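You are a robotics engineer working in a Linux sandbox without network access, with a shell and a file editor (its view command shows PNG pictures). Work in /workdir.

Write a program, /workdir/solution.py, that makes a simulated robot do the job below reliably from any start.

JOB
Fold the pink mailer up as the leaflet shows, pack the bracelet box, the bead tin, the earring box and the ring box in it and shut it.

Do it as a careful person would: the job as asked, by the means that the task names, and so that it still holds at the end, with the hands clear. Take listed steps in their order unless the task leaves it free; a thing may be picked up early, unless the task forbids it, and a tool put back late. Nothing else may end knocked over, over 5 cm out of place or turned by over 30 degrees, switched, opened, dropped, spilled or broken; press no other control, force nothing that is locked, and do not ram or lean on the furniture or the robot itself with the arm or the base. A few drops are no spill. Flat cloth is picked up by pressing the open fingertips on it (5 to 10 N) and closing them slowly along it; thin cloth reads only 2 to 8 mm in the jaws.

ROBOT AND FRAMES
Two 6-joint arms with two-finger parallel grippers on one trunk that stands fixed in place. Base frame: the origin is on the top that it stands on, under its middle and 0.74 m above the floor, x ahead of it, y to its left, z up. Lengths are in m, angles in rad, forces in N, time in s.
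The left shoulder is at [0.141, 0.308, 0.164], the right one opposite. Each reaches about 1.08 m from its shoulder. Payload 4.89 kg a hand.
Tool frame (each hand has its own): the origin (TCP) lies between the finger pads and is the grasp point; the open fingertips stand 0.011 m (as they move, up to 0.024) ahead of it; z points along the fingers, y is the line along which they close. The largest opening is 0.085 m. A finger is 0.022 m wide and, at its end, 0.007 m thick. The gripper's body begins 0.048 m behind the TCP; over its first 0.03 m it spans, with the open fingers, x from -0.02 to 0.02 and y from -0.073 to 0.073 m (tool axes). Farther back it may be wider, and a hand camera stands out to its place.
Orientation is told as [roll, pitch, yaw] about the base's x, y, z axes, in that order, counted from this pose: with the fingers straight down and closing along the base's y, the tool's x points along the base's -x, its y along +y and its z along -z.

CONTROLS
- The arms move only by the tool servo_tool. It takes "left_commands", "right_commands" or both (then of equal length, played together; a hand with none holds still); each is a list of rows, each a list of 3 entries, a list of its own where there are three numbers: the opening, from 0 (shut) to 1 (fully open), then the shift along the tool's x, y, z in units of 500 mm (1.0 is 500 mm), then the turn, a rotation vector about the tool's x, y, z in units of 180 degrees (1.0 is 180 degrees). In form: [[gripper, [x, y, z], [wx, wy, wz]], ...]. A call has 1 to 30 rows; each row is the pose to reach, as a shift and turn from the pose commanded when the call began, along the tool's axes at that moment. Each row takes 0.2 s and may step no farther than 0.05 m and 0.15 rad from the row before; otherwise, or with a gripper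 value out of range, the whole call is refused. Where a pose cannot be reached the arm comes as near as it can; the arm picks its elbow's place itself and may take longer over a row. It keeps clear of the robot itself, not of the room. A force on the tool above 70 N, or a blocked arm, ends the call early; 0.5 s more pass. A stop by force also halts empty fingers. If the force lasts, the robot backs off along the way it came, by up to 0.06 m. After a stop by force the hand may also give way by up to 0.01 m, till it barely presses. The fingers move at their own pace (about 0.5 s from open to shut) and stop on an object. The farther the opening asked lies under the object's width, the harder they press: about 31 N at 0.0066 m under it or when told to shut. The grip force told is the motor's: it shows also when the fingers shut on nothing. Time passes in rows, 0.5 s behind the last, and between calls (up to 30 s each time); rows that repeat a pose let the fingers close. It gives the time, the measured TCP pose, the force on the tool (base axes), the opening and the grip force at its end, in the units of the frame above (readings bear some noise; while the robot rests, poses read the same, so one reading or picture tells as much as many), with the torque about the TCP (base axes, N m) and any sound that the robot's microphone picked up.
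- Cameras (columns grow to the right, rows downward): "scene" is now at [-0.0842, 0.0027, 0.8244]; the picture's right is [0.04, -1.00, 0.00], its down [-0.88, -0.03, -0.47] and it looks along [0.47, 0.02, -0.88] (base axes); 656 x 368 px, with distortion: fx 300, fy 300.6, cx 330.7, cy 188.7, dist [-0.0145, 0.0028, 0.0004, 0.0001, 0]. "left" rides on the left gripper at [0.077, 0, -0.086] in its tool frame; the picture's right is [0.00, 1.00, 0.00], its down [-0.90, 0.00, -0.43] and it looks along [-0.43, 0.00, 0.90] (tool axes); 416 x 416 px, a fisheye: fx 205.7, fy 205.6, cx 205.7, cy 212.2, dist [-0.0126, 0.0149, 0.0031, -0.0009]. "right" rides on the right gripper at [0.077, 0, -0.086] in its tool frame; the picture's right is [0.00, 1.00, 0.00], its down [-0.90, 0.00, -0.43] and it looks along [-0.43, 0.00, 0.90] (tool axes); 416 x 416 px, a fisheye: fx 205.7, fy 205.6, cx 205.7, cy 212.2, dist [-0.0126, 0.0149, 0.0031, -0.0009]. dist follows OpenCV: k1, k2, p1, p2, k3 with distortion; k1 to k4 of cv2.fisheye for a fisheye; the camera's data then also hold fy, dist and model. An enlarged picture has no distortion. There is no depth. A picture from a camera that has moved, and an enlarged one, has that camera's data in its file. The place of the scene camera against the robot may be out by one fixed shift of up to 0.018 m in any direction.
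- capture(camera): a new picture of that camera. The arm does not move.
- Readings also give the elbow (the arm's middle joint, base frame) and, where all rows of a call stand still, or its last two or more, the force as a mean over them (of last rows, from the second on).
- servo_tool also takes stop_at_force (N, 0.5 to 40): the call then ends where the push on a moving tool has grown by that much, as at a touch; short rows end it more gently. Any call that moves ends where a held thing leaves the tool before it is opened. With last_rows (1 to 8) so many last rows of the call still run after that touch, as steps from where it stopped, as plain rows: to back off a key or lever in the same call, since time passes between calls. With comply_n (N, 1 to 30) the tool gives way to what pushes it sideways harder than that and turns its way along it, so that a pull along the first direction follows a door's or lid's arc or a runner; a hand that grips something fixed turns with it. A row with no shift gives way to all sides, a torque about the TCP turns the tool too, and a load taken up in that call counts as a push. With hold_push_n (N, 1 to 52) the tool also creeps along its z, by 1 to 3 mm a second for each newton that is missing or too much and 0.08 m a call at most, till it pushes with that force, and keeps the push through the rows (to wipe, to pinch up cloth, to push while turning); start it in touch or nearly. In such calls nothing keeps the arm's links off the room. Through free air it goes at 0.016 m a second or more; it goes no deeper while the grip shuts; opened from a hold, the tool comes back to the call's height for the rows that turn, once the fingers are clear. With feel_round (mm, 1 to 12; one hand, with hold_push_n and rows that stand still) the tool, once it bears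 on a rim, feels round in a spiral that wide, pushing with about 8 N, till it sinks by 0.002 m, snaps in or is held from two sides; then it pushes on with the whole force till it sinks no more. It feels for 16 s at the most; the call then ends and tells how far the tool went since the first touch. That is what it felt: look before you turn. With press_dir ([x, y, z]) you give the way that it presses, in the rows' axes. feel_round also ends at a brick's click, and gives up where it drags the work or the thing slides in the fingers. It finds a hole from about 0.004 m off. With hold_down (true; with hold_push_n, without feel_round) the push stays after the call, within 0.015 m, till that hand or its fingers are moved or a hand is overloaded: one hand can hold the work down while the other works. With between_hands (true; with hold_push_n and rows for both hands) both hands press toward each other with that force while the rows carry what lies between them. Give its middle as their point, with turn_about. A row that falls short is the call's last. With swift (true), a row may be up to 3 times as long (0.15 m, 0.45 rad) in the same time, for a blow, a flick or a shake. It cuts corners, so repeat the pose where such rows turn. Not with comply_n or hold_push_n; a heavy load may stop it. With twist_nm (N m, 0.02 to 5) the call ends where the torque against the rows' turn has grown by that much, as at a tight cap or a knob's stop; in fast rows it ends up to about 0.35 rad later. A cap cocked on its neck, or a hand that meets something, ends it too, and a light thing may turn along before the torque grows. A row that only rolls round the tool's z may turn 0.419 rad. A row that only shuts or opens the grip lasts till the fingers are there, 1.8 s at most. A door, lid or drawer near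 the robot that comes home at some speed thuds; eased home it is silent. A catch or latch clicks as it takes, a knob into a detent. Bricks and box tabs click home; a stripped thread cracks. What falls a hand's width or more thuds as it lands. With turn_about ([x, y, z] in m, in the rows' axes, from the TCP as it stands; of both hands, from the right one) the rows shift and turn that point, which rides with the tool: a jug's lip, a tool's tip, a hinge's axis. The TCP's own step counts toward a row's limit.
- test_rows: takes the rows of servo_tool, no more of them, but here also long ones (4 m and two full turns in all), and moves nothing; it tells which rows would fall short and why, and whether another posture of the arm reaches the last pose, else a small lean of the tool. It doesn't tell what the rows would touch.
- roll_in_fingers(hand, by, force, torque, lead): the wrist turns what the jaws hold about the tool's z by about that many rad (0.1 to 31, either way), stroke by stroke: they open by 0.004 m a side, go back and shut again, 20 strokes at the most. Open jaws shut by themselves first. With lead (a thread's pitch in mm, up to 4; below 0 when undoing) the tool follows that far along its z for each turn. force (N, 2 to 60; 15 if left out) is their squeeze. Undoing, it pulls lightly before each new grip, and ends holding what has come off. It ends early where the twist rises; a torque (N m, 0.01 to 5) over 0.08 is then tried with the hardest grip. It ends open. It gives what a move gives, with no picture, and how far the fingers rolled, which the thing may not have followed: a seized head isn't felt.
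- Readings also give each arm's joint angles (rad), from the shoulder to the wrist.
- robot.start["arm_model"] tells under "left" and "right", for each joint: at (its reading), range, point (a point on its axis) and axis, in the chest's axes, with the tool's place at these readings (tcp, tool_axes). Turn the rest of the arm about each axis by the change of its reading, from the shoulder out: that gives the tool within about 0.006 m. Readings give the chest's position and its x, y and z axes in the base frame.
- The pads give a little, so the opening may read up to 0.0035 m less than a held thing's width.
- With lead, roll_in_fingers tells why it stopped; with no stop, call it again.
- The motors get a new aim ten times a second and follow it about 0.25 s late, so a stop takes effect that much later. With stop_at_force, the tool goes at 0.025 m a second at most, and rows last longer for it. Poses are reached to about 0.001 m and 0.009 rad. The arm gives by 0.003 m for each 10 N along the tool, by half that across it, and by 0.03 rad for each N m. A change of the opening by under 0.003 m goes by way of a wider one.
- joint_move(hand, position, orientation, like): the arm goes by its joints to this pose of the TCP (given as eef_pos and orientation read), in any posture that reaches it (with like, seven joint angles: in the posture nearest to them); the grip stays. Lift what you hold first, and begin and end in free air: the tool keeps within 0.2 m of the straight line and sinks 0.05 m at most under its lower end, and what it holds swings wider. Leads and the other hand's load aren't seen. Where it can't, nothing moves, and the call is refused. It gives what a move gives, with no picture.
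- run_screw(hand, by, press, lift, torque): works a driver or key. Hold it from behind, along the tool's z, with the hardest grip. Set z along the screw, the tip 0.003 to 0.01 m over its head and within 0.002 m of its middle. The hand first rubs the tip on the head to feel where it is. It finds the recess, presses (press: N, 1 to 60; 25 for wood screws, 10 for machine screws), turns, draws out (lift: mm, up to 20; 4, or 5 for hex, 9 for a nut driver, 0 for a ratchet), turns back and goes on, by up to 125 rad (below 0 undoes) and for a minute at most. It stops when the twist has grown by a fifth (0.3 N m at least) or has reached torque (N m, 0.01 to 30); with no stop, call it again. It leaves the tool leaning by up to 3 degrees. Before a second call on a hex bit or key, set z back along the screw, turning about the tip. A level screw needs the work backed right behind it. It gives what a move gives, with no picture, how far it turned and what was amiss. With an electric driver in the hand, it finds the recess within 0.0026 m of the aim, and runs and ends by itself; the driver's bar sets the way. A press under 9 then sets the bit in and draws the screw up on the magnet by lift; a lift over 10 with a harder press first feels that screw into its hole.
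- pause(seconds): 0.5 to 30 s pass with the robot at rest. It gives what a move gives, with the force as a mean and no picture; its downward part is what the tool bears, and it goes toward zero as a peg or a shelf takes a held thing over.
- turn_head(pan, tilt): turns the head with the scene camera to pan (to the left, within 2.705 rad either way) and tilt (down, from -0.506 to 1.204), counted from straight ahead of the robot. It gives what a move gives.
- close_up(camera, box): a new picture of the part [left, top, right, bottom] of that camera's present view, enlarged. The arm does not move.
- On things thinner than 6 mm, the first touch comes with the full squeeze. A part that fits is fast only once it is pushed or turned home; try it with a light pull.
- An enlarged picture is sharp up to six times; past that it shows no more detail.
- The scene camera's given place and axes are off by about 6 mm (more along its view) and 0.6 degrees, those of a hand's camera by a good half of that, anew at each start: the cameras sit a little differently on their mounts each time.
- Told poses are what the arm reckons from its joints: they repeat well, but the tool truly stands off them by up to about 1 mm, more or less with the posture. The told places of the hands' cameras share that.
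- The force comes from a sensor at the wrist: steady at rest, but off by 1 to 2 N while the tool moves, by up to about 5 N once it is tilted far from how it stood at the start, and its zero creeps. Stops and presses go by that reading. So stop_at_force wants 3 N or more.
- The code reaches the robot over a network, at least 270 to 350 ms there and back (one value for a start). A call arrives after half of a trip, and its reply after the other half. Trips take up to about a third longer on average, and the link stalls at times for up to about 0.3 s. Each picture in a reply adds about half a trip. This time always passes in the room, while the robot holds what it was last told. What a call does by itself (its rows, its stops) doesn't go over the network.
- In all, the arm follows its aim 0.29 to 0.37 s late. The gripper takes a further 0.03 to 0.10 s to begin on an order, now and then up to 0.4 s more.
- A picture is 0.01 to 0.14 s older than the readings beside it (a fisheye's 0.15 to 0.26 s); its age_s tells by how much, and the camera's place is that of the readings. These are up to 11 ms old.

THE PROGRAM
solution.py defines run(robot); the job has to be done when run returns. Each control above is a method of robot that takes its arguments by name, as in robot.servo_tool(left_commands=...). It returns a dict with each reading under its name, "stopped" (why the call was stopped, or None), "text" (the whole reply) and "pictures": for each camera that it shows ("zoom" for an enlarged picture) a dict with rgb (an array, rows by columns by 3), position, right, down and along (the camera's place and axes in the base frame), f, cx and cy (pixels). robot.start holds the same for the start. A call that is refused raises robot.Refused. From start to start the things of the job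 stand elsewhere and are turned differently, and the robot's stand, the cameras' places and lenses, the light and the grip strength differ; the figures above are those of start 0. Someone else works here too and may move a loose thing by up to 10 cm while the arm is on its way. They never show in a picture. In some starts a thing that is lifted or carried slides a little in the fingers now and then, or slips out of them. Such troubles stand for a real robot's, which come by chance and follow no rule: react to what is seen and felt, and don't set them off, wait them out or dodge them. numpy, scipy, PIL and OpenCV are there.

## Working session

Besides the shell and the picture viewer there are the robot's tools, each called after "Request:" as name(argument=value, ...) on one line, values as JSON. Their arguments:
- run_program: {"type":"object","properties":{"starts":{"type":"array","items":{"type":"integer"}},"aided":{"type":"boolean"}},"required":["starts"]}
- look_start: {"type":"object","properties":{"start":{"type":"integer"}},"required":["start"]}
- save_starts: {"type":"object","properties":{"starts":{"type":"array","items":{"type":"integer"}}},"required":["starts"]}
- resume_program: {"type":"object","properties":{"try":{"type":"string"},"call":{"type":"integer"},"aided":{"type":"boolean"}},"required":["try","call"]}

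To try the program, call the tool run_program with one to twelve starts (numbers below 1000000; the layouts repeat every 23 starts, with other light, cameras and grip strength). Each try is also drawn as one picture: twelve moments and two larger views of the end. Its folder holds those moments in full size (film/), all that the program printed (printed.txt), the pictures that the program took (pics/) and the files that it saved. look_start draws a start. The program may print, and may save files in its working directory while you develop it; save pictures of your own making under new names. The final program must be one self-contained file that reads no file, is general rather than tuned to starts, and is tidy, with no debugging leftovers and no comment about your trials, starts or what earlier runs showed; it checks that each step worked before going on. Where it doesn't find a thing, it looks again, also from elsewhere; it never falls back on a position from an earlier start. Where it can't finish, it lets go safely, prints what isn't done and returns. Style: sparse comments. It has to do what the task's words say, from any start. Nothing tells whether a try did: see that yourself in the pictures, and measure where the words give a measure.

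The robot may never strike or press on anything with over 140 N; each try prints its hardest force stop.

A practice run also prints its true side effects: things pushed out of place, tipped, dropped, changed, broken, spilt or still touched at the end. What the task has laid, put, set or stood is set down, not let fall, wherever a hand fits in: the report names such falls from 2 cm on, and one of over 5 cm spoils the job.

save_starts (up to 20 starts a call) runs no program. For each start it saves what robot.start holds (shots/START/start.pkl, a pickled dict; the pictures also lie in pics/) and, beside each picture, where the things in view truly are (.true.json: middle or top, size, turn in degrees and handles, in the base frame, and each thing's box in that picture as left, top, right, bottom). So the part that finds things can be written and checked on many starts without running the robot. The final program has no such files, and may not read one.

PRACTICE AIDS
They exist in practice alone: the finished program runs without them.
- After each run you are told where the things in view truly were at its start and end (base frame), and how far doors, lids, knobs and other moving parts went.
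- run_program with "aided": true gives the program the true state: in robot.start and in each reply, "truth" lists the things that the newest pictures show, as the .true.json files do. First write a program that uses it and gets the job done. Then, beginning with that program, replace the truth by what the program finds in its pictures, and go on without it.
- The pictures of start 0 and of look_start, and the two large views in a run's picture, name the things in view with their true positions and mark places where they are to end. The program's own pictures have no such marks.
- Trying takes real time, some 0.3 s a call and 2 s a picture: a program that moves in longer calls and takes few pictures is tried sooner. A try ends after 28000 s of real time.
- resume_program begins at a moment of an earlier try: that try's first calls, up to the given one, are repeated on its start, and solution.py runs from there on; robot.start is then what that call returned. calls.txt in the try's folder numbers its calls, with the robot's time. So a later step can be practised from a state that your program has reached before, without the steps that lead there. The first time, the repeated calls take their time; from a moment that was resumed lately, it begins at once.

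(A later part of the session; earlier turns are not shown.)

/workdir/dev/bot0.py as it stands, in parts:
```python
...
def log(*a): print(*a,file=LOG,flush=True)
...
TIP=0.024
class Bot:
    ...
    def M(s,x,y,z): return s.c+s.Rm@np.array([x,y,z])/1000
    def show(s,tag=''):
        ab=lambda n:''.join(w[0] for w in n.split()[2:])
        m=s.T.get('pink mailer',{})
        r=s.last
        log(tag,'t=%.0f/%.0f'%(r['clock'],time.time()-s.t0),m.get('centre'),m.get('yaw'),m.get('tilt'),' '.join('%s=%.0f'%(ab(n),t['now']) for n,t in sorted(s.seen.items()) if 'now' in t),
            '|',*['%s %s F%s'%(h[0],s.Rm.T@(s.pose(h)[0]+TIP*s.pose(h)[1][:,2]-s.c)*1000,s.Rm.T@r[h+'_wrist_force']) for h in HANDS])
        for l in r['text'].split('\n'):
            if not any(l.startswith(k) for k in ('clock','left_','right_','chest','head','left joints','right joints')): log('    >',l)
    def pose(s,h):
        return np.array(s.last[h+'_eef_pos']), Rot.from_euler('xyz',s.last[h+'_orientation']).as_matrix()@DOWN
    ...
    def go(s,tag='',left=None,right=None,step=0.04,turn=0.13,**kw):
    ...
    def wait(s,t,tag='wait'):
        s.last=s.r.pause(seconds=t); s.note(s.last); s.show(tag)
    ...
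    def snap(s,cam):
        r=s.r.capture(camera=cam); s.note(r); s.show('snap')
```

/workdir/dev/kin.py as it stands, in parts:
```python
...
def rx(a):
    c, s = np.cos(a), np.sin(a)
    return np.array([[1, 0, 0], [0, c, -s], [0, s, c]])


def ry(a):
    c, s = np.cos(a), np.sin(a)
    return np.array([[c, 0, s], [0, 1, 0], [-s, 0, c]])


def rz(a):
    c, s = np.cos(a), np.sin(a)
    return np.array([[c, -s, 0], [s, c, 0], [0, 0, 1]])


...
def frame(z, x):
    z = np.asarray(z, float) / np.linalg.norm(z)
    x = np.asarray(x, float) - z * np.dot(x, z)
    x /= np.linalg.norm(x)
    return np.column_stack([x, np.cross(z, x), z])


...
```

View /workdir/m1.png

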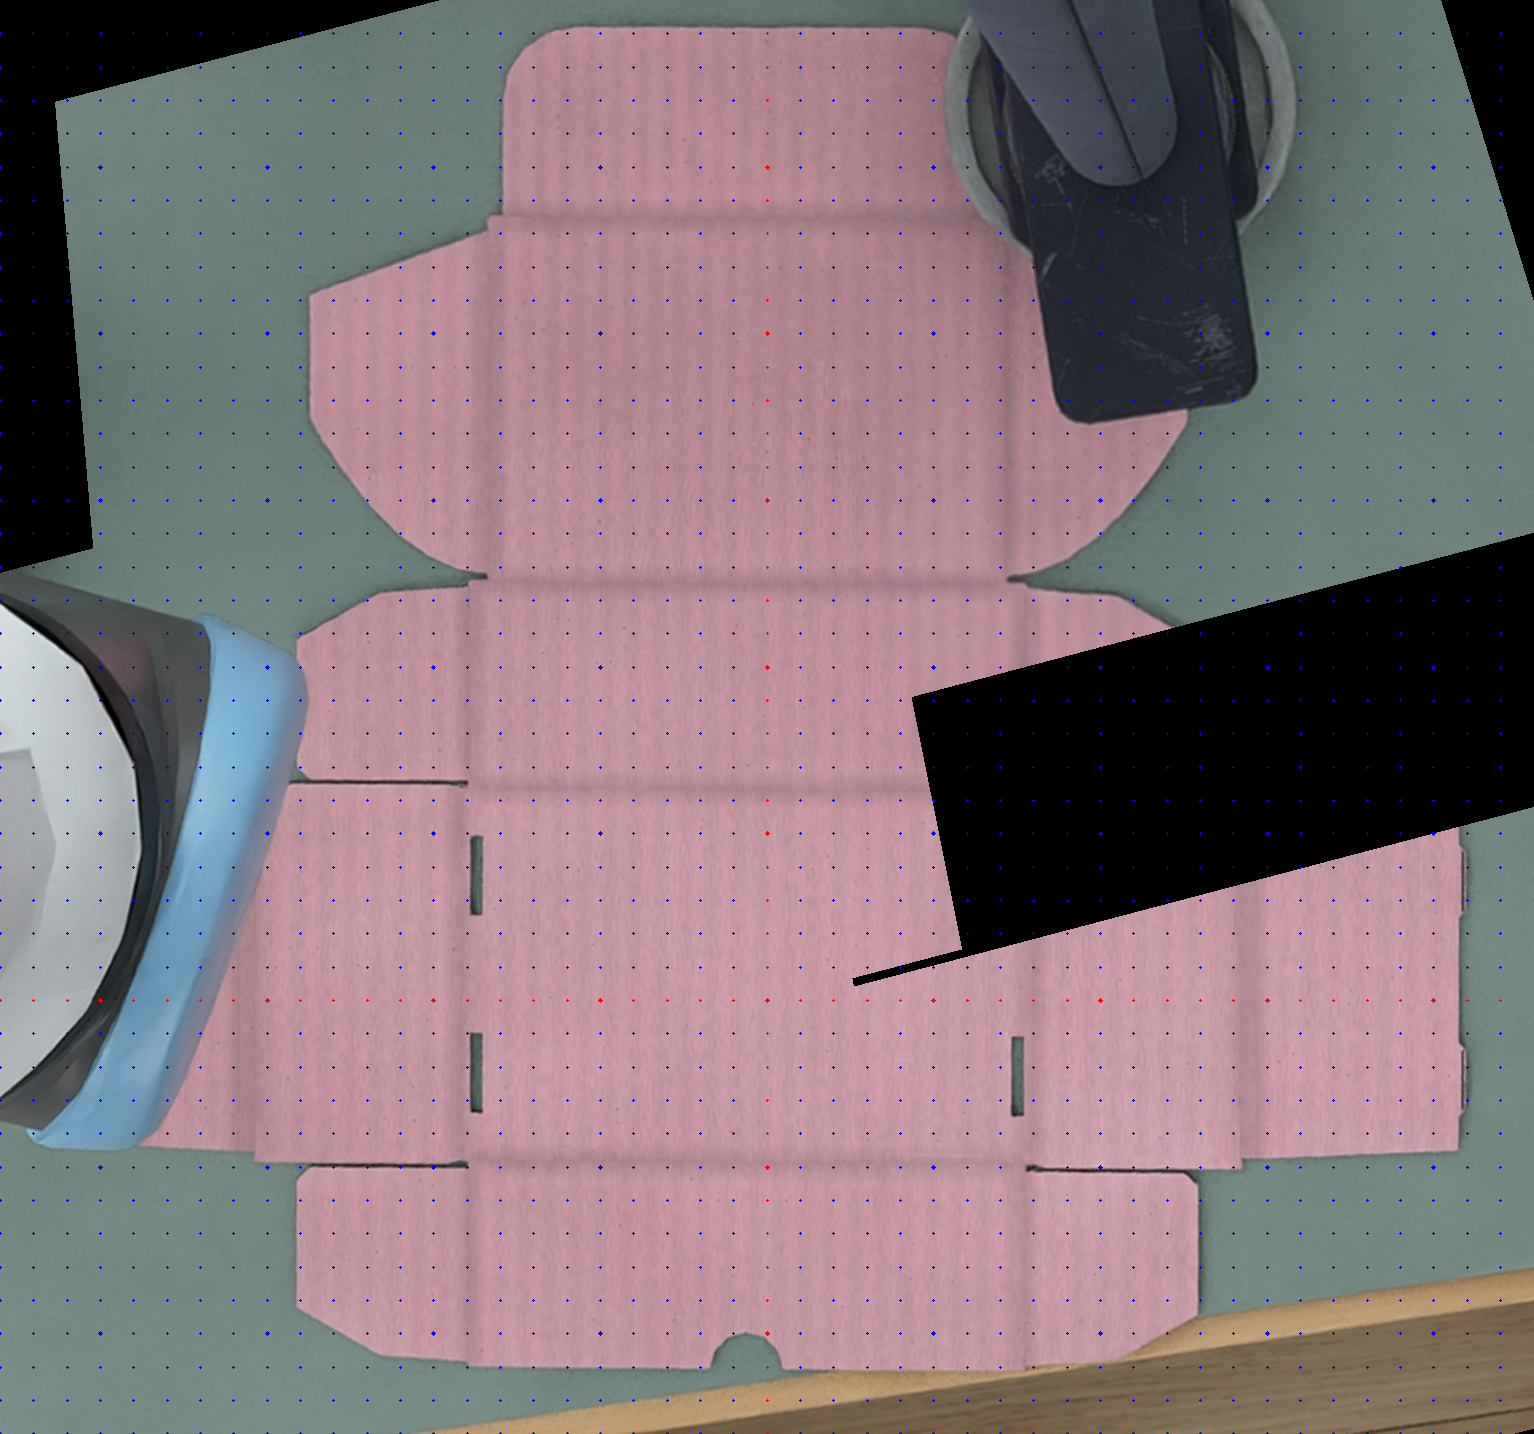

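```bash
cd /workdir; cat > dev/e.py <<'E'
def run(robot):
    b=Bot(robot); M=b.M; Rm=b.Rm
    Rr=Rm@frame([0,0,-1],[-1,0,0]); Rl=Rm@frame([0,0,-1],[0,-1,0])
    b.go('above',right=[(M(-60,30,120),Rr,0),(M(-60,30,6),)],left=[(M(60,-135,150),Rl,0),(M(60,-135,5),)])
    b.go('touch r',right=[(M(-60,30,-5),)],step=0.002,stop_at_force=12)
    b.go('touch l',left=[(M(60,-135,-5),)],step=0.002,stop_at_force=3)
    b.wait(0.5)
    z0=(b.pose('left')[0][2]-TIP)*1000
    b.go('in',left=[(M(60,-135,z0+0.7),),(M(60,-118-11+1.5,z0+0.7),)],step=0.002)
    def arc(a,r): 
        a=np.radians(a); return (M(60,-56-r*np.cos(a)-11,z0+0.7+r*np.sin(a)),)
    for a0 in (0,15,30,45):
        b.go('arc %d'%(a0+15),left=[arc(a,60.5) for a in np.linspace(a0+3,a0+15,5)])
    b.go('to 90',left=[(M(60,-56-12,45),)],step=0.01)
    b.go('back',left=[(M(60,-130,45),)],step=0.02)
    b.wait(5)
    for y,z in ((-45,40),(-30,30),(-25,20)):
        b.go('push',left=[(M(60,-130,z),),(M(60,y-12,z),)],step=0.02)
        b.go('back',left=[(M(60,-130,z),)],step=0.02)
        b.wait(3)
    b.wait(20)
    b.snap('scene')
E
cat dev/kin.py dev/bot0.py dev/e.py > solution.py
cat > dev/last.sh <<'E'
cd /workdir; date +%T; d=$(ls -d runs/* | tail -1); cat $d/log.txt | cut -c1-${1:-260}
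E
chmod +x dev/last.sh
```

```text
(no output)
```

Request:
run_program(starts=[12], aided=true)

```text
start 12: the program ran to its end; ended at 78 s after 24 calls; force stops 0; side effects: order box is still touched; picture: runs/009_start12/film.png
truly, at the start (base frame, m): pink mailer middle [0.247, -0.132, 0.001], turned 93.0 degrees; bracelet box middle [0.273, 0.222, 0.016], turned -104.0 degrees; pink mailer inside top [0.243, -0.133, 0.002], turned 93.0 degrees; bead tin middle [0.198, 0.238, 0.017], turned -107.0 degrees; earring box middle [0.12, 0.255, 0.017], turned -98.0 degrees; ring box middle [0.042, 0.273, 0.017], turned -106.0 degrees; pink mailer right front ear middle [0.327, -0.02, 0.001], turned to -0.0 degrees (shut 90.0, open 0.0); pink mailer front wall middle [0.334, -0.128, 0.001], turned to 0.0 degrees (shut 90.0, open 0.0); pink mailer right outer wall middle [0.242, -0.016, 0.001], turned to -0.0 degrees (shut 90.0, open 0.0); pink mailer right wall top middle [0.24, 0.018, 0.001], turned to 0.0 degrees (shut 90.0, open 0.0); pink mailer left front ear middle [0.338, -0.236, 0.001], turned to -0.0 degrees (shut 90.0, open 0.0); pink mailer right inner wall middle [0.239, 0.051, 0.001], turned to 0.0 degrees (shut 90.0, open 0.0); pink mailer left outer wall middle [0.253, -0.249, 0.001], turned to -0.0 degrees (shut 90.0, open 0.0); pink mailer right back ear middle [0.157, -0.028, 0.001], turned to 0.0 degrees (shut 90.0, open 0.0); pink mailer back wall middle [0.16, -0.137, 0.001], turned to -0.0 degrees (shut 90.0, open 0.0); pink mailer left wall top middle [0.255, -0.283, 0.001], turned to 0.0 degrees (shut 90.0, open 0.0)
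truly, at the end (base frame, m): pink mailer middle [0.246, -0.132, 0.001], turned 93.0 degrees; bracelet box middle [0.273, 0.222, 0.016], turned -104.0 degrees; pink mailer inside top [0.242, -0.133, 0.002], turned 93.0 degrees; bead tin middle [0.198, 0.238, 0.017], turned -107.0 degrees; earring box middle [0.12, 0.255, 0.017], turned -98.0 degrees; ring box middle [0.042, 0.273, 0.017], turned -106.0 degrees; pink mailer left outer wall middle [0.252, -0.249, 0.001], turned to 0.0 degrees (shut 90.0, open 0.0); pink mailer left back ear middle [0.167, -0.245, 0.001], turned to 0.0 degrees (shut 90.0, open 0.0); pink mailer right front ear middle [0.325, -0.02, 0.001], turned to -0.0 degrees (shut 90.0, open 0.0); pink mailer front wall middle [0.332, -0.128, 0.001], turned to 0.0 degrees (shut 90.0, open 0.0); pink mailer back wall middle [0.159, -0.137, 0.001], turned to -0.0 degrees (shut 90.0, open 0.0); pink mailer left wall top middle [0.254, -0.283, 0.001], turned to -0.0 degrees (shut 90.0, open 0.0); pink mailer left front ear middle [0.337, -0.236, 0.001], turned to 0.0 degrees (shut 90.0, open 0.0); pink mailer left inner wall middle [0.256, -0.315, 0.001], turned to 0.0 degrees (shut 90.0, open 0.0); pink mailer right outer wall middle [0.24, -0.016, 0.001], turned to -0.0 degrees (shut 90.0, open 0.0); pink mailer left lid wing middle [0.078, -0.242, 0.001], turned to 0.0 degrees (shut 90.0, open 0.0)
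truly, parts that move: pink mailer right front ear turns from 90 (shut) to 0 (open) degrees: -0 at the start, -0 to -0 on the way, -0 at the end; pink mailer front wall turns from 90 (shut) to 0 (open) degrees: 0 at the start, 0 to 0.1 on the way, 0 at the end; pink mailer right outer wall turns from 90 (shut) to 0 (open) degrees: -0 at the start, -0 to -0 on the way, -0 at the end; pink mailer right wall top turns from 90 (shut) to 0 (open) degrees: 0 at the start, 0 to 0 on the way, 0 at the end; pink mailer left front ear turns from 90 (shut) to 0 (open) degrees: -0 at the start, -0 to -0 on the way, 0 at the end; pink mailer right inner wall turns from 90 (shut) to 0 (open) degrees: 0 at the start, 0 to 0 on the way, 0 at the end; pink mailer left outer wall turns from 90 (shut) to 0 (open) degrees: -0 at the start, -0 to -0 on the way, 0 at the end; pink mailer right back ear turns from 90 (shut) to 0 (open) degrees: 0 at the start, 0 to 0 on the way, 0 at the end
```

```bash
/workdir/dev/last.sh | sed -E 's/ [a-z]+=-?0\b//g'
```

```text
20:34:54
above t=8/13 [0.247, -0.132, 0.001] 93.0 0 | l [  60.2 -134.5    4.9] F[0.  0.2 0.5] r [-60.4  30.4   6.2] F[ 0.2 -0.  -0.2]
touch r t=10/16 [0.247, -0.132, 0.001] 93.0 0 | l [  60.2 -134.5    4.7] F[0.1 0.5 1. ] r [-60.4  30.    1.9] F[-0.2 -0.4  1.9]
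    > stopped in row 6 (right hand): the force on the tool changed by as much as was asked; the commanded pose now lies on the row's line, as far along as the tool got
touch l t=12/19 [0.247, -0.132, 0.001] 93.0 0 | l [  60.2 -134.2   -0.3] F[ 0.2 -0.   1.6] r [-60.4  30.    1.9] F[-0.1 -0.3  0.5]
    > stopped in row 5 (left hand): the force on the tool changed by as much as was asked; the commanded pose now lies on the row's line, as far along as the tool got
wait t=13/23 [0.247, -0.132, 0.001] 93.0 0 | l [  60.2 -134.2   -0.3] F[0.  0.  1.6] r [-60.4  30.    2. ] F[ 0.1 -0.2  0.6]
in t=15/26 [0.246, -0.132, 0.001] 93.0 0 | l [  59.9 -128.9    0.4] F[ 0.5 -0.3  0.3] r [-60.4  29.    2. ] F[-0.  -0.3  0.7]
arc 15 t=17/30 [0.246, -0.132, 0.001] 93.0 0 | l [  60.2 -125.8   16. ] F[ 0.5  0.3 -0.4] r [-60.4  29.    2. ] F[-0.  -0.5  0.4]
arc 30 t=19/34 [0.246, -0.132, 0.001] 93.0 0 | l [  60.2 -119.9   30.7] F[ 0.2 -0.3  0. ] r [-60.4  29.    2. ] F[-0.1 -0.4  0.3]
arc 45 t=21/37 [0.246, -0.132, 0.001] 93.0 0 | l [  59.8 -110.2   43.1] F[0.2 0.1 0. ] r [-60.4  29.    2. ] F[-0.1 -0.4  0.4]
arc 60 t=23/41 [0.246, -0.132, 0.001] 93.0 0 | l [ 59.9 -97.4  52.3] F[-0.1 -0.1 -0.2] r [-60.4  29.    2. ] F[ 0.1 -0.3  0.1]
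to 90 t=25/46 [0.246, -0.132, 0.001] 93.0 0 | l [ 59.8 -68.5  44.7] F[ 0.6 -0.7  0.4] r [-60.4  29.    2. ] F[-0.3 -0.4  0.2]
back t=27/49 [0.246, -0.132, 0.001] 93.0 0 | l [  59.9 -130.    44.9] F[0.  0.9 0.1] r [-60.4  29.    2. ] F[-0.1 -0.3  0.1]
wait t=33/58 [0.246, -0.132, 0.001] 93.0 0 | l [  60.  -130.1   44.9] F[0.2 0.8 0.1] r [-60.4  29.    2. ] F[-0.  -0.2  0.2]
push t=35/64 [0.246, -0.132, 0.001] 93.0 0 | l [ 60.3 -57.7  39.4] F[ 0.3 -0.2  0.5] r [-60.4  29.    2. ] F[-0.  -0.4  0.4]
back t=37/67 [0.246, -0.132, 0.001] 93.0 0 | l [  60.4 -129.8   39.7] F[0.1 1.5 0.3] r [-60.4  29.    2. ] F[ 0.1 -0.1  0.1]
wait t=41/73 [0.246, -0.132, 0.001] 93.0 0 | l [  60.4 -130.    39.7] F[0.3 0.9 0. ] r [-60.4  29.    2. ] F[ 0.1 -0.   0.2]
push t=43/78 [0.246, -0.132, 0.001] 93.0 0 | l [ 60.3 -42.2  30.2] F[ 0.5  0.6 -0.4] r [-60.4  29.    2. ] F[ 0.1 -0.1  0.1]
back t=45/81 [0.246, -0.132, 0.001] 93.0 0 | l [  60.3 -129.9   29.8] F[ 0.3  0.9 -0.8] r [-60.4  29.    2. ] F[0.  0.  0.2]
wait t=49/87 [0.246, -0.132, 0.001] 93.0 0 | l [  60.3 -130.1   29.9] F[ 0.   0.6 -0.5] r [-60.4  29.    2. ] F[ 0.1 -0.   0.2]
push t=51/92 [0.246, -0.132, 0.001] 93.0 0 | l [ 60.3 -37.2  19.9] F[0.5 0.2 0.2] r [-60.4  29.    2. ] F[-0.2 -0.1  0.2]
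back t=53/96 [0.246, -0.132, 0.001] 93.0 0 | l [  59.8 -130.2   20.2] F[0.5 1.2 0.7] r [-60.4  29.    2. ] F[-0.1  0.   0.3]
wait t=57/103 [0.246, -0.132, 0.001] 93.0 0 | l [  59.9 -130.2   20. ] F[0.1 0.9 0.2] r [-60.4  29.    2. ] F[ 0.1 -0.3  0. ]
wait t=78/139 [0.246, -0.132, 0.001] 93.0 0 | l [  59.9 -130.2   20. ] F[ 0.2  0.5 -0.2] r [-60.4  29.    2. ] F[ 0.2 -0.1  0.4]
snap t=78/145 [0.246, -0.132, 0.001] 93.0 0 | l [  59.9 -130.2   20. ] F[ 0.2  0.5 -0.2] r [-60.4  29.    2. ] F[ 0.2 -0.1  0.4]
```

```bash
cd /workdir; sed -i "s/if 'now' in t),/if 'now' in t and abs(t['now'])>0.5),/" dev/bot0.py; cat > dev/e.py <<'E'
def run(robot):
    b=Bot(robot); M=b.M; Rm=b.Rm
    Rr=Rm@frame([0,0,-1],[-1,0,0]); Rl=Rm@frame([0,0,-1],[0,-1,0])
    b.go('above',right=[(M(-60,30,120),Rr,0),(M(-60,30,6),)],left=[(M(60,-135,150),Rl,0),(M(60,-135,5),)])
    b.go('press',right=[(M(-60,30,-4),)]*3,left=[(M(60,-135,-0.5),)]*3,step=0.002)
    z0=0
    def arc(a,r): 
        a=np.radians(a); return (M(60,-56-r*np.cos(a)-11,z0+r*np.sin(a)),)
    fw=lambda: b.T['pink mailer front wall']['now']
    for r in (61,60,59,58):
        b.go('in %d'%r,left=[arc(0,r)]*3,step=0.002)
        b.go('arc 15',left=[arc(a,r) for a in np.linspace(1.5,15,10)])
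        if fw()>5: break
        b.go('again',left=[(M(60,-135,15),),(M(60,-135,-0.5),)],step=0.005)
    else: return
    for a0 in (15,30,45):
        b.go('arc %d'%(a0+15),left=[arc(a,r) for a in np.linspace(a0+3,a0+15,5)])
    b.go('to 90',left=[(M(60,-56-12,45),)]*3,step=0.01)
    b.go('back',left=[(M(60,-130,45),)],step=0.02)
    b.wait(5)
    for y,z in ((-45,40),(-30,30),(-25,20)):
        b.go('push',left=[(M(60,-130,z),),(M(60,y-12,z),),(None,),(None,)],step=0.02)
        b.go('back',left=[(M(60,-130,z),)],step=0.02)
        b.wait(3)
    b.wait(15)
    b.snap('scene')
E
cat dev/kin.py dev/bot0.py dev/e.py > solution.py
```

```text
(no output)
```

Request:
run_program(starts=[12], aided=true)

```text
start 12: the program ran to its end; ended at 73 s after 22 calls; force stops 0; side effects: order box is still touched; picture: runs/010_start12/film.png
truly, at the start (base frame, m): pink mailer middle [0.247, -0.132, 0.001], turned 93.0 degrees; bracelet box middle [0.273, 0.222, 0.016], turned -104.0 degrees; pink mailer inside top [0.243, -0.133, 0.002], turned 93.0 degrees; bead tin middle [0.198, 0.238, 0.017], turned -107.0 degrees; earring box middle [0.12, 0.255, 0.017], turned -98.0 degrees; ring box middle [0.042, 0.273, 0.017], turned -106.0 degrees; pink mailer right front ear middle [0.327, -0.02, 0.001], turned to -0.0 degrees (shut 90.0, open 0.0); pink mailer front wall middle [0.334, -0.128, 0.001], turned to 0.0 degrees (shut 90.0, open 0.0); pink mailer right outer wall middle [0.242, -0.016, 0.001], turned to -0.0 degrees (shut 90.0, open 0.0); pink mailer right wall top middle [0.24, 0.018, 0.001], turned to 0.0 degrees (shut 90.0, open 0.0); pink mailer left front ear middle [0.338, -0.236, 0.001], turned to -0.0 degrees (shut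 90.0, open 0.0); pink mailer right inner wall middle [0.239, 0.051, 0.001], turned to 0.0 degrees (shut 90.0, open 0.0); pink mailer left outer wall middle [0.253, -0.249, 0.001], turned to -0.0 degrees (shut 90.0, open 0.0); pink mailer right back ear middle [0.157, -0.028, 0.001], turned to 0.0 degrees (shut 90.0, open 0.0); pink mailer back wall middle [0.16, -0.137, 0.001], turned to -0.0 degrees (shut 90.0, open 0.0); pink mailer left wall top middle [0.255, -0.283, 0.001], turned to 0.0 degrees (shut 90.0, open 0.0)
truly, at the end (base frame, m): pink mailer middle [0.248, -0.132, 0.001], turned 93.0 degrees; bracelet box middle [0.273, 0.222, 0.016], turned -104.0 degrees; pink mailer inside top [0.244, -0.132, 0.002], turned 93.0 degrees; bead tin middle [0.198, 0.238, 0.017], turned -107.0 degrees; earring box middle [0.12, 0.255, 0.017], turned -98.0 degrees; ring box middle [0.042, 0.273, 0.017], turned -106.0 degrees; pink mailer left outer wall middle [0.254, -0.249, 0.001], turned to 0.0 degrees (shut 90.0, open 0.0); pink mailer left back ear middle [0.168, -0.244, 0.001], turned to 0.0 degrees (shut 90.0, open 0.0); pink mailer right front ear middle [0.327, -0.019, 0.001], turned to -0.0 degrees (shut 90.0, open 0.0); pink mailer front wall middle [0.334, -0.127, 0.001], turned to 0.0 degrees (shut 90.0, open 0.0); pink mailer back wall middle [0.161, -0.136, 0.001], turned to 0.0 degrees (shut 90.0, open 0.0); pink mailer left wall top middle [0.256, -0.282, 0.001], turned to -0.0 degrees (shut 90.0, open 0.0); pink mailer left front ear middle [0.339, -0.235, 0.001], turned to 0.0 degrees (shut 90.0, open 0.0); pink mailer left inner wall middle [0.258, -0.315, 0.001], turned to -0.0 degrees (shut 90.0, open 0.0); pink mailer right outer wall middle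 [0.242, -0.015, 0.001], turned to -0.0 degrees (shut 90.0, open 0.0); pink mailer left lid wing middle [0.079, -0.242, 0.001], turned to 0.0 degrees (shut 90.0, open 0.0)
truly, parts that move: pink mailer right front ear turns from 90 (shut) to 0 (open) degrees: -0 at the start, -0 to -0 on the way, -0 at the end; pink mailer front wall turns from 90 (shut) to 0 (open) degrees: 0 at the start, 0 to 12.8 on the way, 0 at the end; pink mailer right outer wall turns from 90 (shut) to 0 (open) degrees: -0 at the start, -0 to -0 on the way, -0 at the end; pink mailer right wall top turns from 90 (shut) to 0 (open) degrees: 0 at the start, 0 to 0 on the way, -0 at the end; pink mailer left front ear turns from 90 (shut) to 0 (open) degrees: -0 at the start, -0 to -0 on the way, 0 at the end; pink mailer right inner wall turns from 90 (shut) to 0 (open) degrees: 0 at the start, 0 to 0 on the way, 0 at the end; pink mailer left outer wall turns from 90 (shut) to 0 (open) degrees: -0 at the start, -0 to -0 on the way, 0 at the end; pink mailer right back ear turns from 90 (shut) to 0 (open) degrees: 0 at the start, 0 to 0 on the way, 0 at the end
```

```bash
/workdir/dev/last.sh
```

```text
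20:38:12
above t=8/9 [0.247, -0.132, 0.001] 93.0 0  | l [  60.3 -134.3    4.9] F[0.  0.8 0.5] r [-60.4  30.7   6.1] F[ 0.3 -0.2  0. ]
press t=10/12 [0.247, -0.132, 0.001] 93.0 0  | l [  60.5 -134.    -0.7] F[0.2 0.5 3. ] r [-60.2  29.8   1.4] F[-2.4  4.1 19.9]
in 61 t=13/18 [0.247, -0.132, 0.001] 93.0 0  | l [  60.5 -128.9   -0.3] F[ 0.2 -2.5  0.3] r [-60.1  29.7   1.4] F[-2.3  3.9 19.9]
arc 15 t=16/23 [0.247, -0.132, 0.001] 93.0 0 fw=13 | l [  60.5 -126.6   15.1] F[ 1.5 -3.4 -0.4] r [-60.   29.8   1.4] F[-1.8  4.2 19.7]
arc 30 t=18/27 [0.247, -0.132, 0.001] 93.0 0  | l [  60.1 -119.6   29.6] F[ 0.4  0.5 -0.4] r [-60.   29.7   1.4] F[-1.8  3.9 19.7]
arc 45 t=20/30 [0.247, -0.132, 0.001] 93.0 0  | l [  60.2 -109.5   42.8] F[ 0.7 -0.4 -0.5] r [-60.   29.7   1.4] F[-1.8  3.8 19.6]
arc 60 t=22/33 [0.247, -0.132, 0.001] 93.0 0  | l [ 60.7 -97.1  52.6] F[ 0.3 -0.8  0. ] r [-60.   29.6   1.4] F[-2.   3.6 19.5]
to 90 t=24/38 [0.247, -0.132, 0.001] 93.0 0  | l [ 60.6 -67.9  44.4] F[-0.2 -0.4  0.2] r [-59.9  29.5   1.4] F[-1.8  3.4 19.5]
back t=26/40 [0.247, -0.132, 0.001] 93.0 0  | l [  60.8 -129.5   44.7] F[0.5 0.6 0.4] r [-59.9  29.4   1.4] F[-1.6  3.4 19.3]
wait t=32/47 [0.247, -0.132, 0.001] 93.0 0  | l [  60.8 -129.7   44.8] F[-0.2  0.9 -0.3] r [-60.   29.3   1.4] F[-1.6  2.8 19.4]
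push t=34/52 [0.247, -0.132, 0.001] 93.0 0  | l [ 60.8 -56.6  39.8] F[-0.3  0.   0.3] r [-60.   29.3   1.4] F[-1.2  2.9 19.5]
back t=36/56 [0.247, -0.132, 0.001] 93.0 0  | l [  60.5 -129.5   39.4] F[0.3 0.3 0. ] r [-59.9  29.3   1.4] F[-1.1  3.1 19.5]
wait t=40/61 [0.247, -0.132, 0.001] 93.0 0  | l [  60.4 -129.8   39.4] F[0.1 0.7 0. ] r [-59.9  29.2   1.4] F[-1.2  2.9 19. ]
push t=42/66 [0.248, -0.132, 0.001] 93.0 0  | l [ 60.3 -40.8  29.7] F[ 0.3  0.3 -0.2] r [-59.8  30.2   1.4] F[-1.1  2.6 19.1]
back t=44/70 [0.248, -0.132, 0.001] 93.0 0  | l [  60.2 -129.7   29.2] F[-0.3  1.   0.3] r [-59.7  30.1   1.5] F[-0.9  2.7 19.2]
wait t=48/74 [0.248, -0.132, 0.001] 93.0 0  | l [  60.1 -129.7   29.3] F[0.2 0.7 0.4] r [-59.7  30.1   1.5] F[-1.3  2.7 19.1]
push t=51/79 [0.248, -0.132, 0.001] 93.0 0  | l [ 60.2 -36.5  19.3] F[ 0.2 -0.2 -0.1] r [-59.6  30.1   1.5] F[-1.   2.4 19.2]
back t=53/82 [0.248, -0.132, 0.001] 93.0 0  | l [  60.1 -129.6   19.6] F[0.3 1.6 0.1] r [-59.6  30.    1.5] F[-1.   2.4 18.9]
wait t=56/87 [0.248, -0.132, 0.001] 93.0 0  | l [  60.2 -129.6   19.4] F[0.4 0.9 0.1] r [-59.6  30.    1.5] F[-0.9  2.3 18.7]
wait t=72/109 [0.248, -0.132, 0.001] 93.0 0  | l [  60.2 -129.6   19.4] F[0.3 0.7 0.6] r [-59.6  29.9   1.5] F[-1.1  2.  18.6]
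snap t=72/114 [0.248, -0.132, 0.001] 93.0 0  | l [  60.2 -129.6   19.4] F[0.3 0.7 0.6] r [-59.6  29.9   1.5] F[-1.1  2.  18.6]
```

```bash
cd /workdir; cat > dev/e.py <<'E'
def run(robot):
    b=Bot(robot); M=b.M; Rm=b.Rm
    Rr=Rm@frame([0,0,-1],[0,1,0]); Rl0=frame([0,0,-1],[0,-1,0])
    b.go('above',right=[(M(0,42,120),Rr,0),(M(0,42,6),)],left=[(M(0,-135,150),Rm@Rl0,0.6),(M(0,-135,5),)])
    # P: point on the -x face, mid between the fingers, at tip level
    tipw=0.0208
    def pose(y,z,roll=0,yaw=0,tilt=0):
        R=rx(np.radians(tilt))@rz(np.radians(yaw))@ry(np.radians(roll))@Rl0
        P=np.array([0,y,z])+R@np.array([11,0,(TIP-tipw)*1000])
        return (M(*P),Rm@R)
    b.go('press',right=[(M(0,42,-4),)]*3,left=[pose(-124,2)],step=0.002)
    b.go('touch',left=[pose(-124,-4)],step=0.002,stop_at_force=3)
    z0=(b.pose('left')[0][2]-tipw)*1000; log('z0',z0)
    fw=lambda: b.T['pink mailer front wall']['now']
    h=30; s=lambda a:h*np.sin(np.radians(a))
    E=-117.7; d=1.2
    b.go('in',left=[pose(E-4,z0+.3,0,3),pose(E-s(3)+d,z0+.3,0,3),(None,),(None,)],step=0.002)
    b.go('lift1',left=[pose(E-s(3)+d+0.15,z0+.3+s(3),-3,3),pose(E-s(3)+d+0.4,z0+.3+s(6),-6,3),(None,)])
    b.go('swap',left=[pose(E+d+0.2,z0+.3+s(6),-6,0),pose(E-s(3)+d+0.4,z0+.3+s(6),-6,-3),(None,)])
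    def arc(a,tilt,r=61.7-d,yaw=-3):
        t=np.radians(a); m=6
        return pose(-56-r*np.cos(t)-s(-yaw)+m*np.sin(np.radians(tilt)),z0+r*np.sin(t)-m*np.cos(np.radians(tilt)),0,yaw,tilt)
    b.go('arc 25',left=[arc(a,t) for a,t in ((10,3),(15,9),(20,15),(25,21))])
    b.go('arc 45',left=[arc(a,t) for a,t in ((30,25),(35,25),(40,25),(45,25))])
    if fw()<20: return
    b.go('to 70',left=[pose(-75,35,0,0,25)]*3,step=0.005)
    b.go('back',left=[pose(-125,35,0,0,25)],step=0.02)
    b.wait(4)
    for y,z in ((-57,30),(-40,30),(-25,25),(-15,18)):
        b.go('push',left=[pose(-125,z if fw()>30 else 12,0,0,25),pose(-90,z if fw()>30 else 12,0,0,25),pose(y,z,0,0,25),(None,),(None,)],step=0.02)
        b.go('back',left=[pose(-125,z,0,0,25)],step=0.02)
        b.wait(3)
    b.wait(15)
    b.snap('scene')
E
cat dev/kin.py dev/bot0.py dev/e.py > solution.py
```

```text
(no output)
```

Request:
run_program(starts=[12], aided=true)

```text
start 12: the program ran to its end; ended at 21 s after 9 calls; force stops 0; side effects: order box is still touched; picture: runs/011_start12/film.png
truly, at the start (base frame, m): pink mailer middle [0.247, -0.132, 0.001], turned 93.0 degrees; bracelet box middle [0.273, 0.222, 0.016], turned -104.0 degrees; pink mailer inside top [0.243, -0.133, 0.002], turned 93.0 degrees; bead tin middle [0.198, 0.238, 0.017], turned -107.0 degrees; earring box middle [0.12, 0.255, 0.017], turned -98.0 degrees; ring box middle [0.042, 0.273, 0.017], turned -106.0 degrees; pink mailer right front ear middle [0.327, -0.02, 0.001], turned to -0.0 degrees (shut 90.0, open 0.0); pink mailer front wall middle [0.334, -0.128, 0.001], turned to 0.0 degrees (shut 90.0, open 0.0); pink mailer right outer wall middle [0.242, -0.016, 0.001], turned to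 -0.0 degrees (shut 90.0, open 0.0); pink mailer right wall top middle [0.24, 0.018, 0.001], turned to 0.0 degrees (shut 90.0, open 0.0); pink mailer left front ear middle [0.338, -0.236, 0.001], turned to -0.0 degrees (shut 90.0, open 0.0); pink mailer right inner wall middle [0.239, 0.051, 0.001], turned to 0.0 degrees (shut 90.0, open 0.0); pink mailer left outer wall middle [0.253, -0.249, 0.001], turned to -0.0 degrees (shut 90.0, open 0.0); pink mailer right back ear middle [0.157, -0.028, 0.001], turned to 0.0 degrees (shut 90.0, open 0.0); pink mailer back wall middle [0.16, -0.137, 0.001], turned to -0.0 degrees (shut 90.0, open 0.0); pink mailer left wall top middle [0.255, -0.283, 0.001], turned to 0.0 degrees (shut 90.0, open 0.0)
truly, at the end (base frame, m): pink mailer middle [0.245, -0.132, 0.001], turned 93.0 degrees; bracelet box middle [0.273, 0.222, 0.016], turned -104.0 degrees; pink mailer inside top [0.241, -0.132, 0.002], turned 93.0 degrees; bead tin middle [0.198, 0.238, 0.017], turned -107.0 degrees; earring box middle [0.12, 0.255, 0.017], turned -98.0 degrees; ring box middle [0.042, 0.273, 0.017], turned -106.0 degrees; pink mailer back wall middle [0.158, -0.136, 0.001], turned to 0.0 degrees (shut 90.0, open 0.0); pink mailer front wall middle [0.331, -0.128, 0.002], turned to 1.3 degrees (shut 90.0, open 0.0); pink mailer left back ear middle [0.164, -0.244, 0.001], turned to 0.0 degrees (shut 90.0, open 0.0); pink mailer right back ear middle [0.154, -0.028, 0.001], turned to 0.0 degrees (shut 90.0, open 0.0); pink mailer right front ear middle [0.325, -0.02, 0.002], turned to 0.0 degrees (shut 90.0, open 0.0); pink mailer left outer wall middle [0.25, -0.249, 0.001], turned to 0.0 degrees (shut 90.0, open 0.0); pink mailer right outer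 wall middle [0.239, -0.015, 0.001], turned to 0.0 degrees (shut 90.0, open 0.0); pink mailer lid middle [0.072, -0.14, 0.001], turned to -0.0 degrees (shut 90.0, open 0.0); pink mailer left wall top middle [0.252, -0.282, 0.001], turned to -0.0 degrees (shut 90.0, open 0.0); pink mailer right wall top middle [0.238, 0.018, 0.001], turned to -0.0 degrees (shut 90.0, open 0.0)
truly, parts that move: pink mailer right front ear turns from 90 (shut) to 0 (open) degrees: -0 at the start, -0 to -0 on the way, 0 at the end; pink mailer front wall turns from 90 (shut) to 0 (open) degrees: 0 at the start, 0 to 1.3 on the way, 1.3 at the end; pink mailer right outer wall turns from 90 (shut) to 0 (open) degrees: -0 at the start, -0 to -0 on the way, 0 at the end; pink mailer right wall top turns from 90 (shut) to 0 (open) degrees: 0 at the start, 0 to 0 on the way, -0 at the end; pink mailer left front ear turns from 90 (shut) to 0 (open) degrees: -0 at the start, -0 to -0 on the way, -0 at the end; pink mailer right inner wall turns from 90 (shut) to 0 (open) degrees: 0 at the start, 0 to 0 on the way, 0 at the end; pink mailer left outer wall turns from 90 (shut) to 0 (open) degrees: -0 at the start, -0 to -0 on the way, 0 at the end; pink mailer right back ear turns from 90 (shut) to 0 (open) degrees: 0 at the start, 0 to 0 on the way, 0 at the end
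```

```bash
/workdir/dev/last.sh
```

```text
20:42:07
above t=8/13 [0.247, -0.132, 0.001] 93.0 0  | l [   0.2 -134.7    4.6] F[0.2 0.3 0.3] r [-0.1 42.6  6. ] F[0.5 0.1 0. ]
press t=10/17 [0.247, -0.132, 0.001] 93.0 0  | l [   0.5 -134.4   -1.7] F[0.3 0.6 1.3] r [-0.  41.9  1.4] F[-3.3  4.1 18.7]
touch t=12/21 [0.248, -0.132, 0.001] 93.0 0  | l [   0.4 -133.5   -3.6] F[0.3 0.5 2.1] r [ 0.3 42.6  1.8] F[ 0.5 -0.6  1.8]
    > stopped in row 3 (left hand): the force on the tool changed by as much as was asked; the commanded pose now lies on the row's line, as far along as the tool got
z0 -0.3999999999999976
in t=14/26 [0.247, -0.132, 0.001] 93.0 0  | l [   0.9 -130.1   -3.4] F[ 0.1 -1.5  0.4] r [-0.  42.   1.8] F[0.2 0.9 1.7]
lift1 t=16/31 [0.247, -0.132, 0.001] 93.0 0 fw=1 | l [   1.2 -128.6    0.2] F[1.2 0.8 0.5] r [ 0.1 41.9  1.8] F[ 0.3 -0.2  1.4]
swap t=17/37 [0.246, -0.132, 0.001] 93.0 0  | l [  -0.1 -129.7    0.1] F[ 0.6 -0.8  0.4] r [-0.1 41.   1.8] F[-0.5  0.6  1.5]
arc 25 t=19/42 [0.245, -0.132, 0.001] 93.0 0 fw=1 | l [  -0.2 -120.2   13.1] F[-0.2 -1.   0.6] r [-0.1 39.9  1.8] F[-0.3  0.   1.2]
arc 45 t=21/46 [0.245, -0.132, 0.001] 93.0 0 fw=1 | l [  -0.4 -106.9   29.3] F[-0.9  0.1  0.1] r [-0.1 39.9  1.8] F[-0.5 -0.2  1.3]
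```

```bash
cd /workdir; python3 - <<'E'
s=open('dev/e.py').read()
s=s.replace("    fw=lambda","    b.go('press',right=[(M(0,42,-4),)]*3,step=0.002)\n    fw=lambda").replace("right=[(M(0,42,-4),)]*3,left=","left=")
open('dev/e.py','w').write(s)
E
cat dev/kin.py dev/bot0.py dev/e.py > solution.py
```

```text
(no output)
```

Request:
run_program(starts=[12], aided=true)

```text
start 12: the program ran to its end; ended at 82 s after 27 calls; force stops 0; side effects: order box is still touched; picture: runs/012_start12/film.png
truly, at the start (base frame, m): pink mailer middle [0.247, -0.132, 0.001], turned 93.0 degrees; bracelet box middle [0.273, 0.222, 0.016], turned -104.0 degrees; pink mailer inside top [0.243, -0.133, 0.002], turned 93.0 degrees; bead tin middle [0.198, 0.238, 0.017], turned -107.0 degrees; earring box middle [0.12, 0.255, 0.017], turned -98.0 degrees; ring box middle [0.042, 0.273, 0.017], turned -106.0 degrees; pink mailer right front ear middle [0.327, -0.02, 0.001], turned to -0.0 degrees (shut 90.0, open 0.0); pink mailer front wall middle [0.334, -0.128, 0.001], turned to 0.0 degrees (shut 90.0, open 0.0); pink mailer right outer wall middle [0.242, -0.016, 0.001], turned to -0.0 degrees (shut 90.0, open 0.0); pink mailer right wall top middle [0.24, 0.018, 0.001], turned to 0.0 degrees (shut 90.0, open 0.0); pink mailer left front ear middle [0.338, -0.236, 0.001], turned to -0.0 degrees (shut 90.0, open 0.0); pink mailer right inner wall middle [0.239, 0.051, 0.001], turned to 0.0 degrees (shut 90.0, open 0.0); pink mailer left outer wall middle [0.253, -0.249, 0.001], turned to -0.0 degrees (shut 90.0, open 0.0); pink mailer right back ear middle [0.157, -0.028, 0.001], turned to 0.0 degrees (shut 90.0, open 0.0); pink mailer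 back wall middle [0.16, -0.137, 0.001], turned to -0.0 degrees (shut 90.0, open 0.0); pink mailer left wall top middle [0.255, -0.283, 0.001], turned to 0.0 degrees (shut 90.0, open 0.0)
truly, at the end (base frame, m): pink mailer middle [0.239, -0.132, 0.001], turned 93.0 degrees; bracelet box middle [0.273, 0.222, 0.016], turned -104.0 degrees; pink mailer inside top [0.235, -0.132, 0.002], turned 93.0 degrees; bead tin middle [0.198, 0.238, 0.017], turned -107.0 degrees; earring box middle [0.12, 0.255, 0.017], turned -98.0 degrees; ring box middle [0.042, 0.273, 0.017], turned -106.0 degrees; pink mailer back wall middle [0.152, -0.137, 0.001], turned to 0.1 degrees (shut 90.0, open 0.0); pink mailer front wall middle [0.301, -0.129, 0.031], turned to 78.6 degrees (shut 90.0, open 0.0); pink mailer left back ear middle [0.159, -0.244, 0.001], turned to 0.5 degrees (shut 90.0, open 0.0); pink mailer right back ear middle [0.148, -0.028, 0.001], turned to 0.4 degrees (shut 90.0, open 0.0); pink mailer left outer wall middle [0.245, -0.249, 0.001], turned to 0.4 degrees (shut 90.0, open 0.0); pink mailer right outer wall middle [0.232, -0.015, 0.001], turned to 0.3 degrees (shut 90.0, open 0.0); pink mailer left front ear middle [0.307, -0.236, 0.03], turned to -1.9 degrees (shut 90.0, open 0.0); pink mailer right front ear middle [0.295, -0.021, 0.03], turned to -1.9 degrees (shut 90.0, open 0.0); pink mailer lid middle [0.066, -0.141, 0.001], turned to -0.1 degrees (shut 90.0, open 0.0); pink mailer left wall top middle [0.247, -0.282, 0.001], turned to -0.0 degrees (shut 90.0, open 0.0)
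truly, parts that move: pink mailer right front ear turns from 90 (shut) to 0 (open) degrees: -0 at the start, -15.2 to -0 on the way, -1.9 at the end; pink mailer front wall turns from 90 (shut) to 0 (open) degrees: 0 at the start, 0 to 145.8 on the way, 78.6 at the end; pink mailer right outer wall turns from 90 (shut) to 0 (open) degrees: -0 at the start, -0 to 0.3 on the way, 0.3 at the end; pink mailer right wall top turns from 90 (shut) to 0 (open) degrees: 0 at the start, 0 to 0 on the way, -0 at the end; pink mailer left front ear turns from 90 (shut) to 0 (open) degrees: -0 at the start, -15.2 to -0 on the way, -1.9 at the end; pink mailer right inner wall turns from 90 (shut) to 0 (open) degrees: 0 at the start, 0 to 0 on the way, 0 at the end; pink mailer left outer wall turns from 90 (shut) to 0 (open) degrees: -0 at the start, -0 to 0.4 on the way, 0.4 at the end; pink mailer right back ear turns from 90 (shut) to 0 (open) degrees: 0 at the start, 0 to 0.5 on the way, 0.4 at the end
```

```bash
/workdir/dev/last.sh
```

```text
20:46:28
above t=8/14 [0.247, -0.132, 0.001] 93.0 0  | l [   0.2 -134.7    4.6] F[0.2 0.3 0.3] r [-0.1 42.6  6. ] F[0.5 0.1 0. ]
press t=10/16 [0.247, -0.132, 0.001] 93.0 0  | l [   0.5 -134.4   -1.8] F[0.3 0.6 1.6] r [-0.1 42.6  6. ] F[0.2 0.1 0. ]
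touch t=11/18 [0.247, -0.132, 0.001] 93.0 0  | l [   0.3 -134.4   -3.5] F[0.4 0.2 1.9] r [-0.1 42.6  6. ] F[ 0.5 -0.   0. ]
    > stopped in row 3 (left hand): the force on the tool changed by as much as was asked; the commanded pose now lies on the row's line, as far along as the tool got
z0 -0.29999999999999816
press t=14/23 [0.247, -0.132, 0.001] 93.0 0  | l [   0.2 -134.3   -3.5] F[ 0.3 -0.   1.3] r [-0.2 42.5  1.6] F[-3.4  4.3 18.6]
in t=16/27 [0.247, -0.132, 0.001] 93.0 0  | l [   0.7 -130.1   -3.2] F[-0.1 -2.9  0.5] r [-0.1 42.5  1.6] F[-2.9  4.3 18.6]
lift1 t=18/31 [0.247, -0.132, 0.001] 93.0 0 fw=6 | l [   1.1 -129.8   -0.1] F[ 1.6 -3.1 -0.1] r [-0.1 42.5  1.6] F[-2.9  3.9 18.6]
swap t=19/36 [0.247, -0.132, 0.001] 93.0 0 fw=6 | l [  -0.3 -129.5   -0.2] F[ 1.3 -3.6  0.3] r [-0.1 42.5  1.6] F[-2.9  4.2 18.5]
arc 25 t=21/40 [0.247, -0.132, 0.001] 93.0 0 fw=25 | l [  -1.  -120.3   13.7] F[-0.2 -4.5  0.1] r [ 0.  42.5  1.6] F[-3.1  4.3 18.3]
arc 45 t=23/44 [0.247, -0.132, 0.001] 93.0 0 fw=45 | l [  -0.7 -106.9   29.5] F[-0.2 -2.9  1. ] r [ 0.1 42.5  1.6] F[-2.9  4.3 18.4]
to 70 t=25/52 [0.247, -0.132, 0.001] 93.0 0 fw=63 | l [  0.1 -83.9  27.4] F[ 0.4 -2.7  0.2] r [ 0.2 42.4  1.6] F[-2.8  3.8 18.1]
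back t=27/56 [0.247, -0.132, 0.001] 93.0 0 fw=30 | l [  -0.  -133.8   27.4] F[-0.3  0.2  0. ] r [ 0.2 42.4  1.7] F[-2.8  3.9 18.2]
wait t=32/64 [0.248, -0.132, 0.001] 93.0 0 fw=30 | l [   0.  -132.9   27.4] F[-0.1  0.4  0.7] r [ 0.3 43.2  1.7] F[-2.7  3.2 18.1]
push t=34/71 [0.247, -0.132, 0.002] 93.0 1 fw=87 | l [  0.1 -66.5  22.3] F[ 0.  -3.4 -1. ] r [ 0.3 42.3  1.8] F[-2.2  4.  18.1]
back t=36/74 [0.247, -0.132, 0.001] 93.0 0 fw=42 | l [   0.  -133.2   22.2] F[-0.7  0.3  0.6] r [ 0.4 42.2  1.7] F[-1.8  3.8 17.8]
wait t=40/80 [0.248, -0.132, 0.001] 93.0 0 fw=42 | l [   0.1 -132.3   22.2] F[-0.7  0.3  0.8] r [ 0.4 43.1  1.7] F[-1.6  3.5 17.8]
push t=42/87 [0.248, -0.132, 0.001] 93.0 0 fw=118 | l [  0.2 -48.7  23.1] F[-0.6 -3.7  0.6] r [ 0.4 43.   1.7] F[-1.7  3.  17.9]
back t=44/92 [0.248, -0.132, 0.001] 93.0 0 fw=60 | l [   0.3 -133.3   22.3] F[-0.3  0.3  1.3] r [ 0.5 42.8  1.6] F[-1.4  3.  17.7]
wait t=48/98 [0.248, -0.132, 0.001] 93.0 0 fw=60 | l [   0.3 -133.4   22.3] F[-0.1 -0.2  0.8] r [ 0.5 42.7  1.6] F[-1.7  2.7 17.6]
push t=51/105 [0.248, -0.132, 0.001] 93.0 0 fw=140 lfe=-4 rfe=-4 | l [ -0.  -35.3  18.5] F[-0.3 -5.   2.4] r [ 0.5 42.7  1.6] F[-1.5  2.8 17.7]
back t=53/110 [0.248, -0.132, 0.001] 93.0 0 fw=72 lfe=-1 rfe=-1 | l [   0.3 -133.9   17.9] F[0.1 0.1 0.5] r [ 0.6 42.6  1.6] F[-1.4  2.8 17.4]
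wait t=57/115 [0.248, -0.132, 0.001] 93.0 0 fw=72 lfe=-1 rfe=-1 | l [   0.3 -133.9   17.8] F[-0.2 -0.1  0.5] r [ 0.6 42.6  1.6] F[-1.5  2.2 17.4]
push t=60/123 [0.238, -0.132, 0.001] 93.0 0 fw=146 lfe=-15 rfe=-15 | l [ -0.9 -36.5  12.9] F[-0.3 -7.6  3.5] r [-0.3 33.1  1.5] F[-2.8  3.4 18.5]
back t=62/127 [0.238, -0.132, 0.001] 93.0 0 fw=79 lfe=-2 rfe=-2 | l [  -0.  -133.7   10.5] F[ 0.6 -0.1  0.9] r [-0.2 33.1  1.5] F[-2.6  3.4 18.6]
wait t=66/135 [0.238, -0.132, 0.001] 93.0 0 fw=79 lfe=-2 rfe=-2 | l [  -0.  -133.7   10.4] F[-0.5  0.   1.1] r [-0.2 33.   1.5] F[-2.5  3.1 18.2]
wait t=82/159 [0.239, -0.132, 0.001] 93.0 0 fw=79 lfe=-2 rfe=-2 | l [   0.  -132.7   10.4] F[-0.5  0.1  0.9] r [ 0.  33.7  1.6] F[-1.9  2.5 18.1]
snap t=82/166 [0.239, -0.132, 0.001] 93.0 0 fw=79 lfe=-2 rfe=-2 | l [   0.  -132.7   10.4] F[-0.5  0.1  0.9] r [ 0.  33.7  1.6] F[-1.9  2.5 18.1]
```

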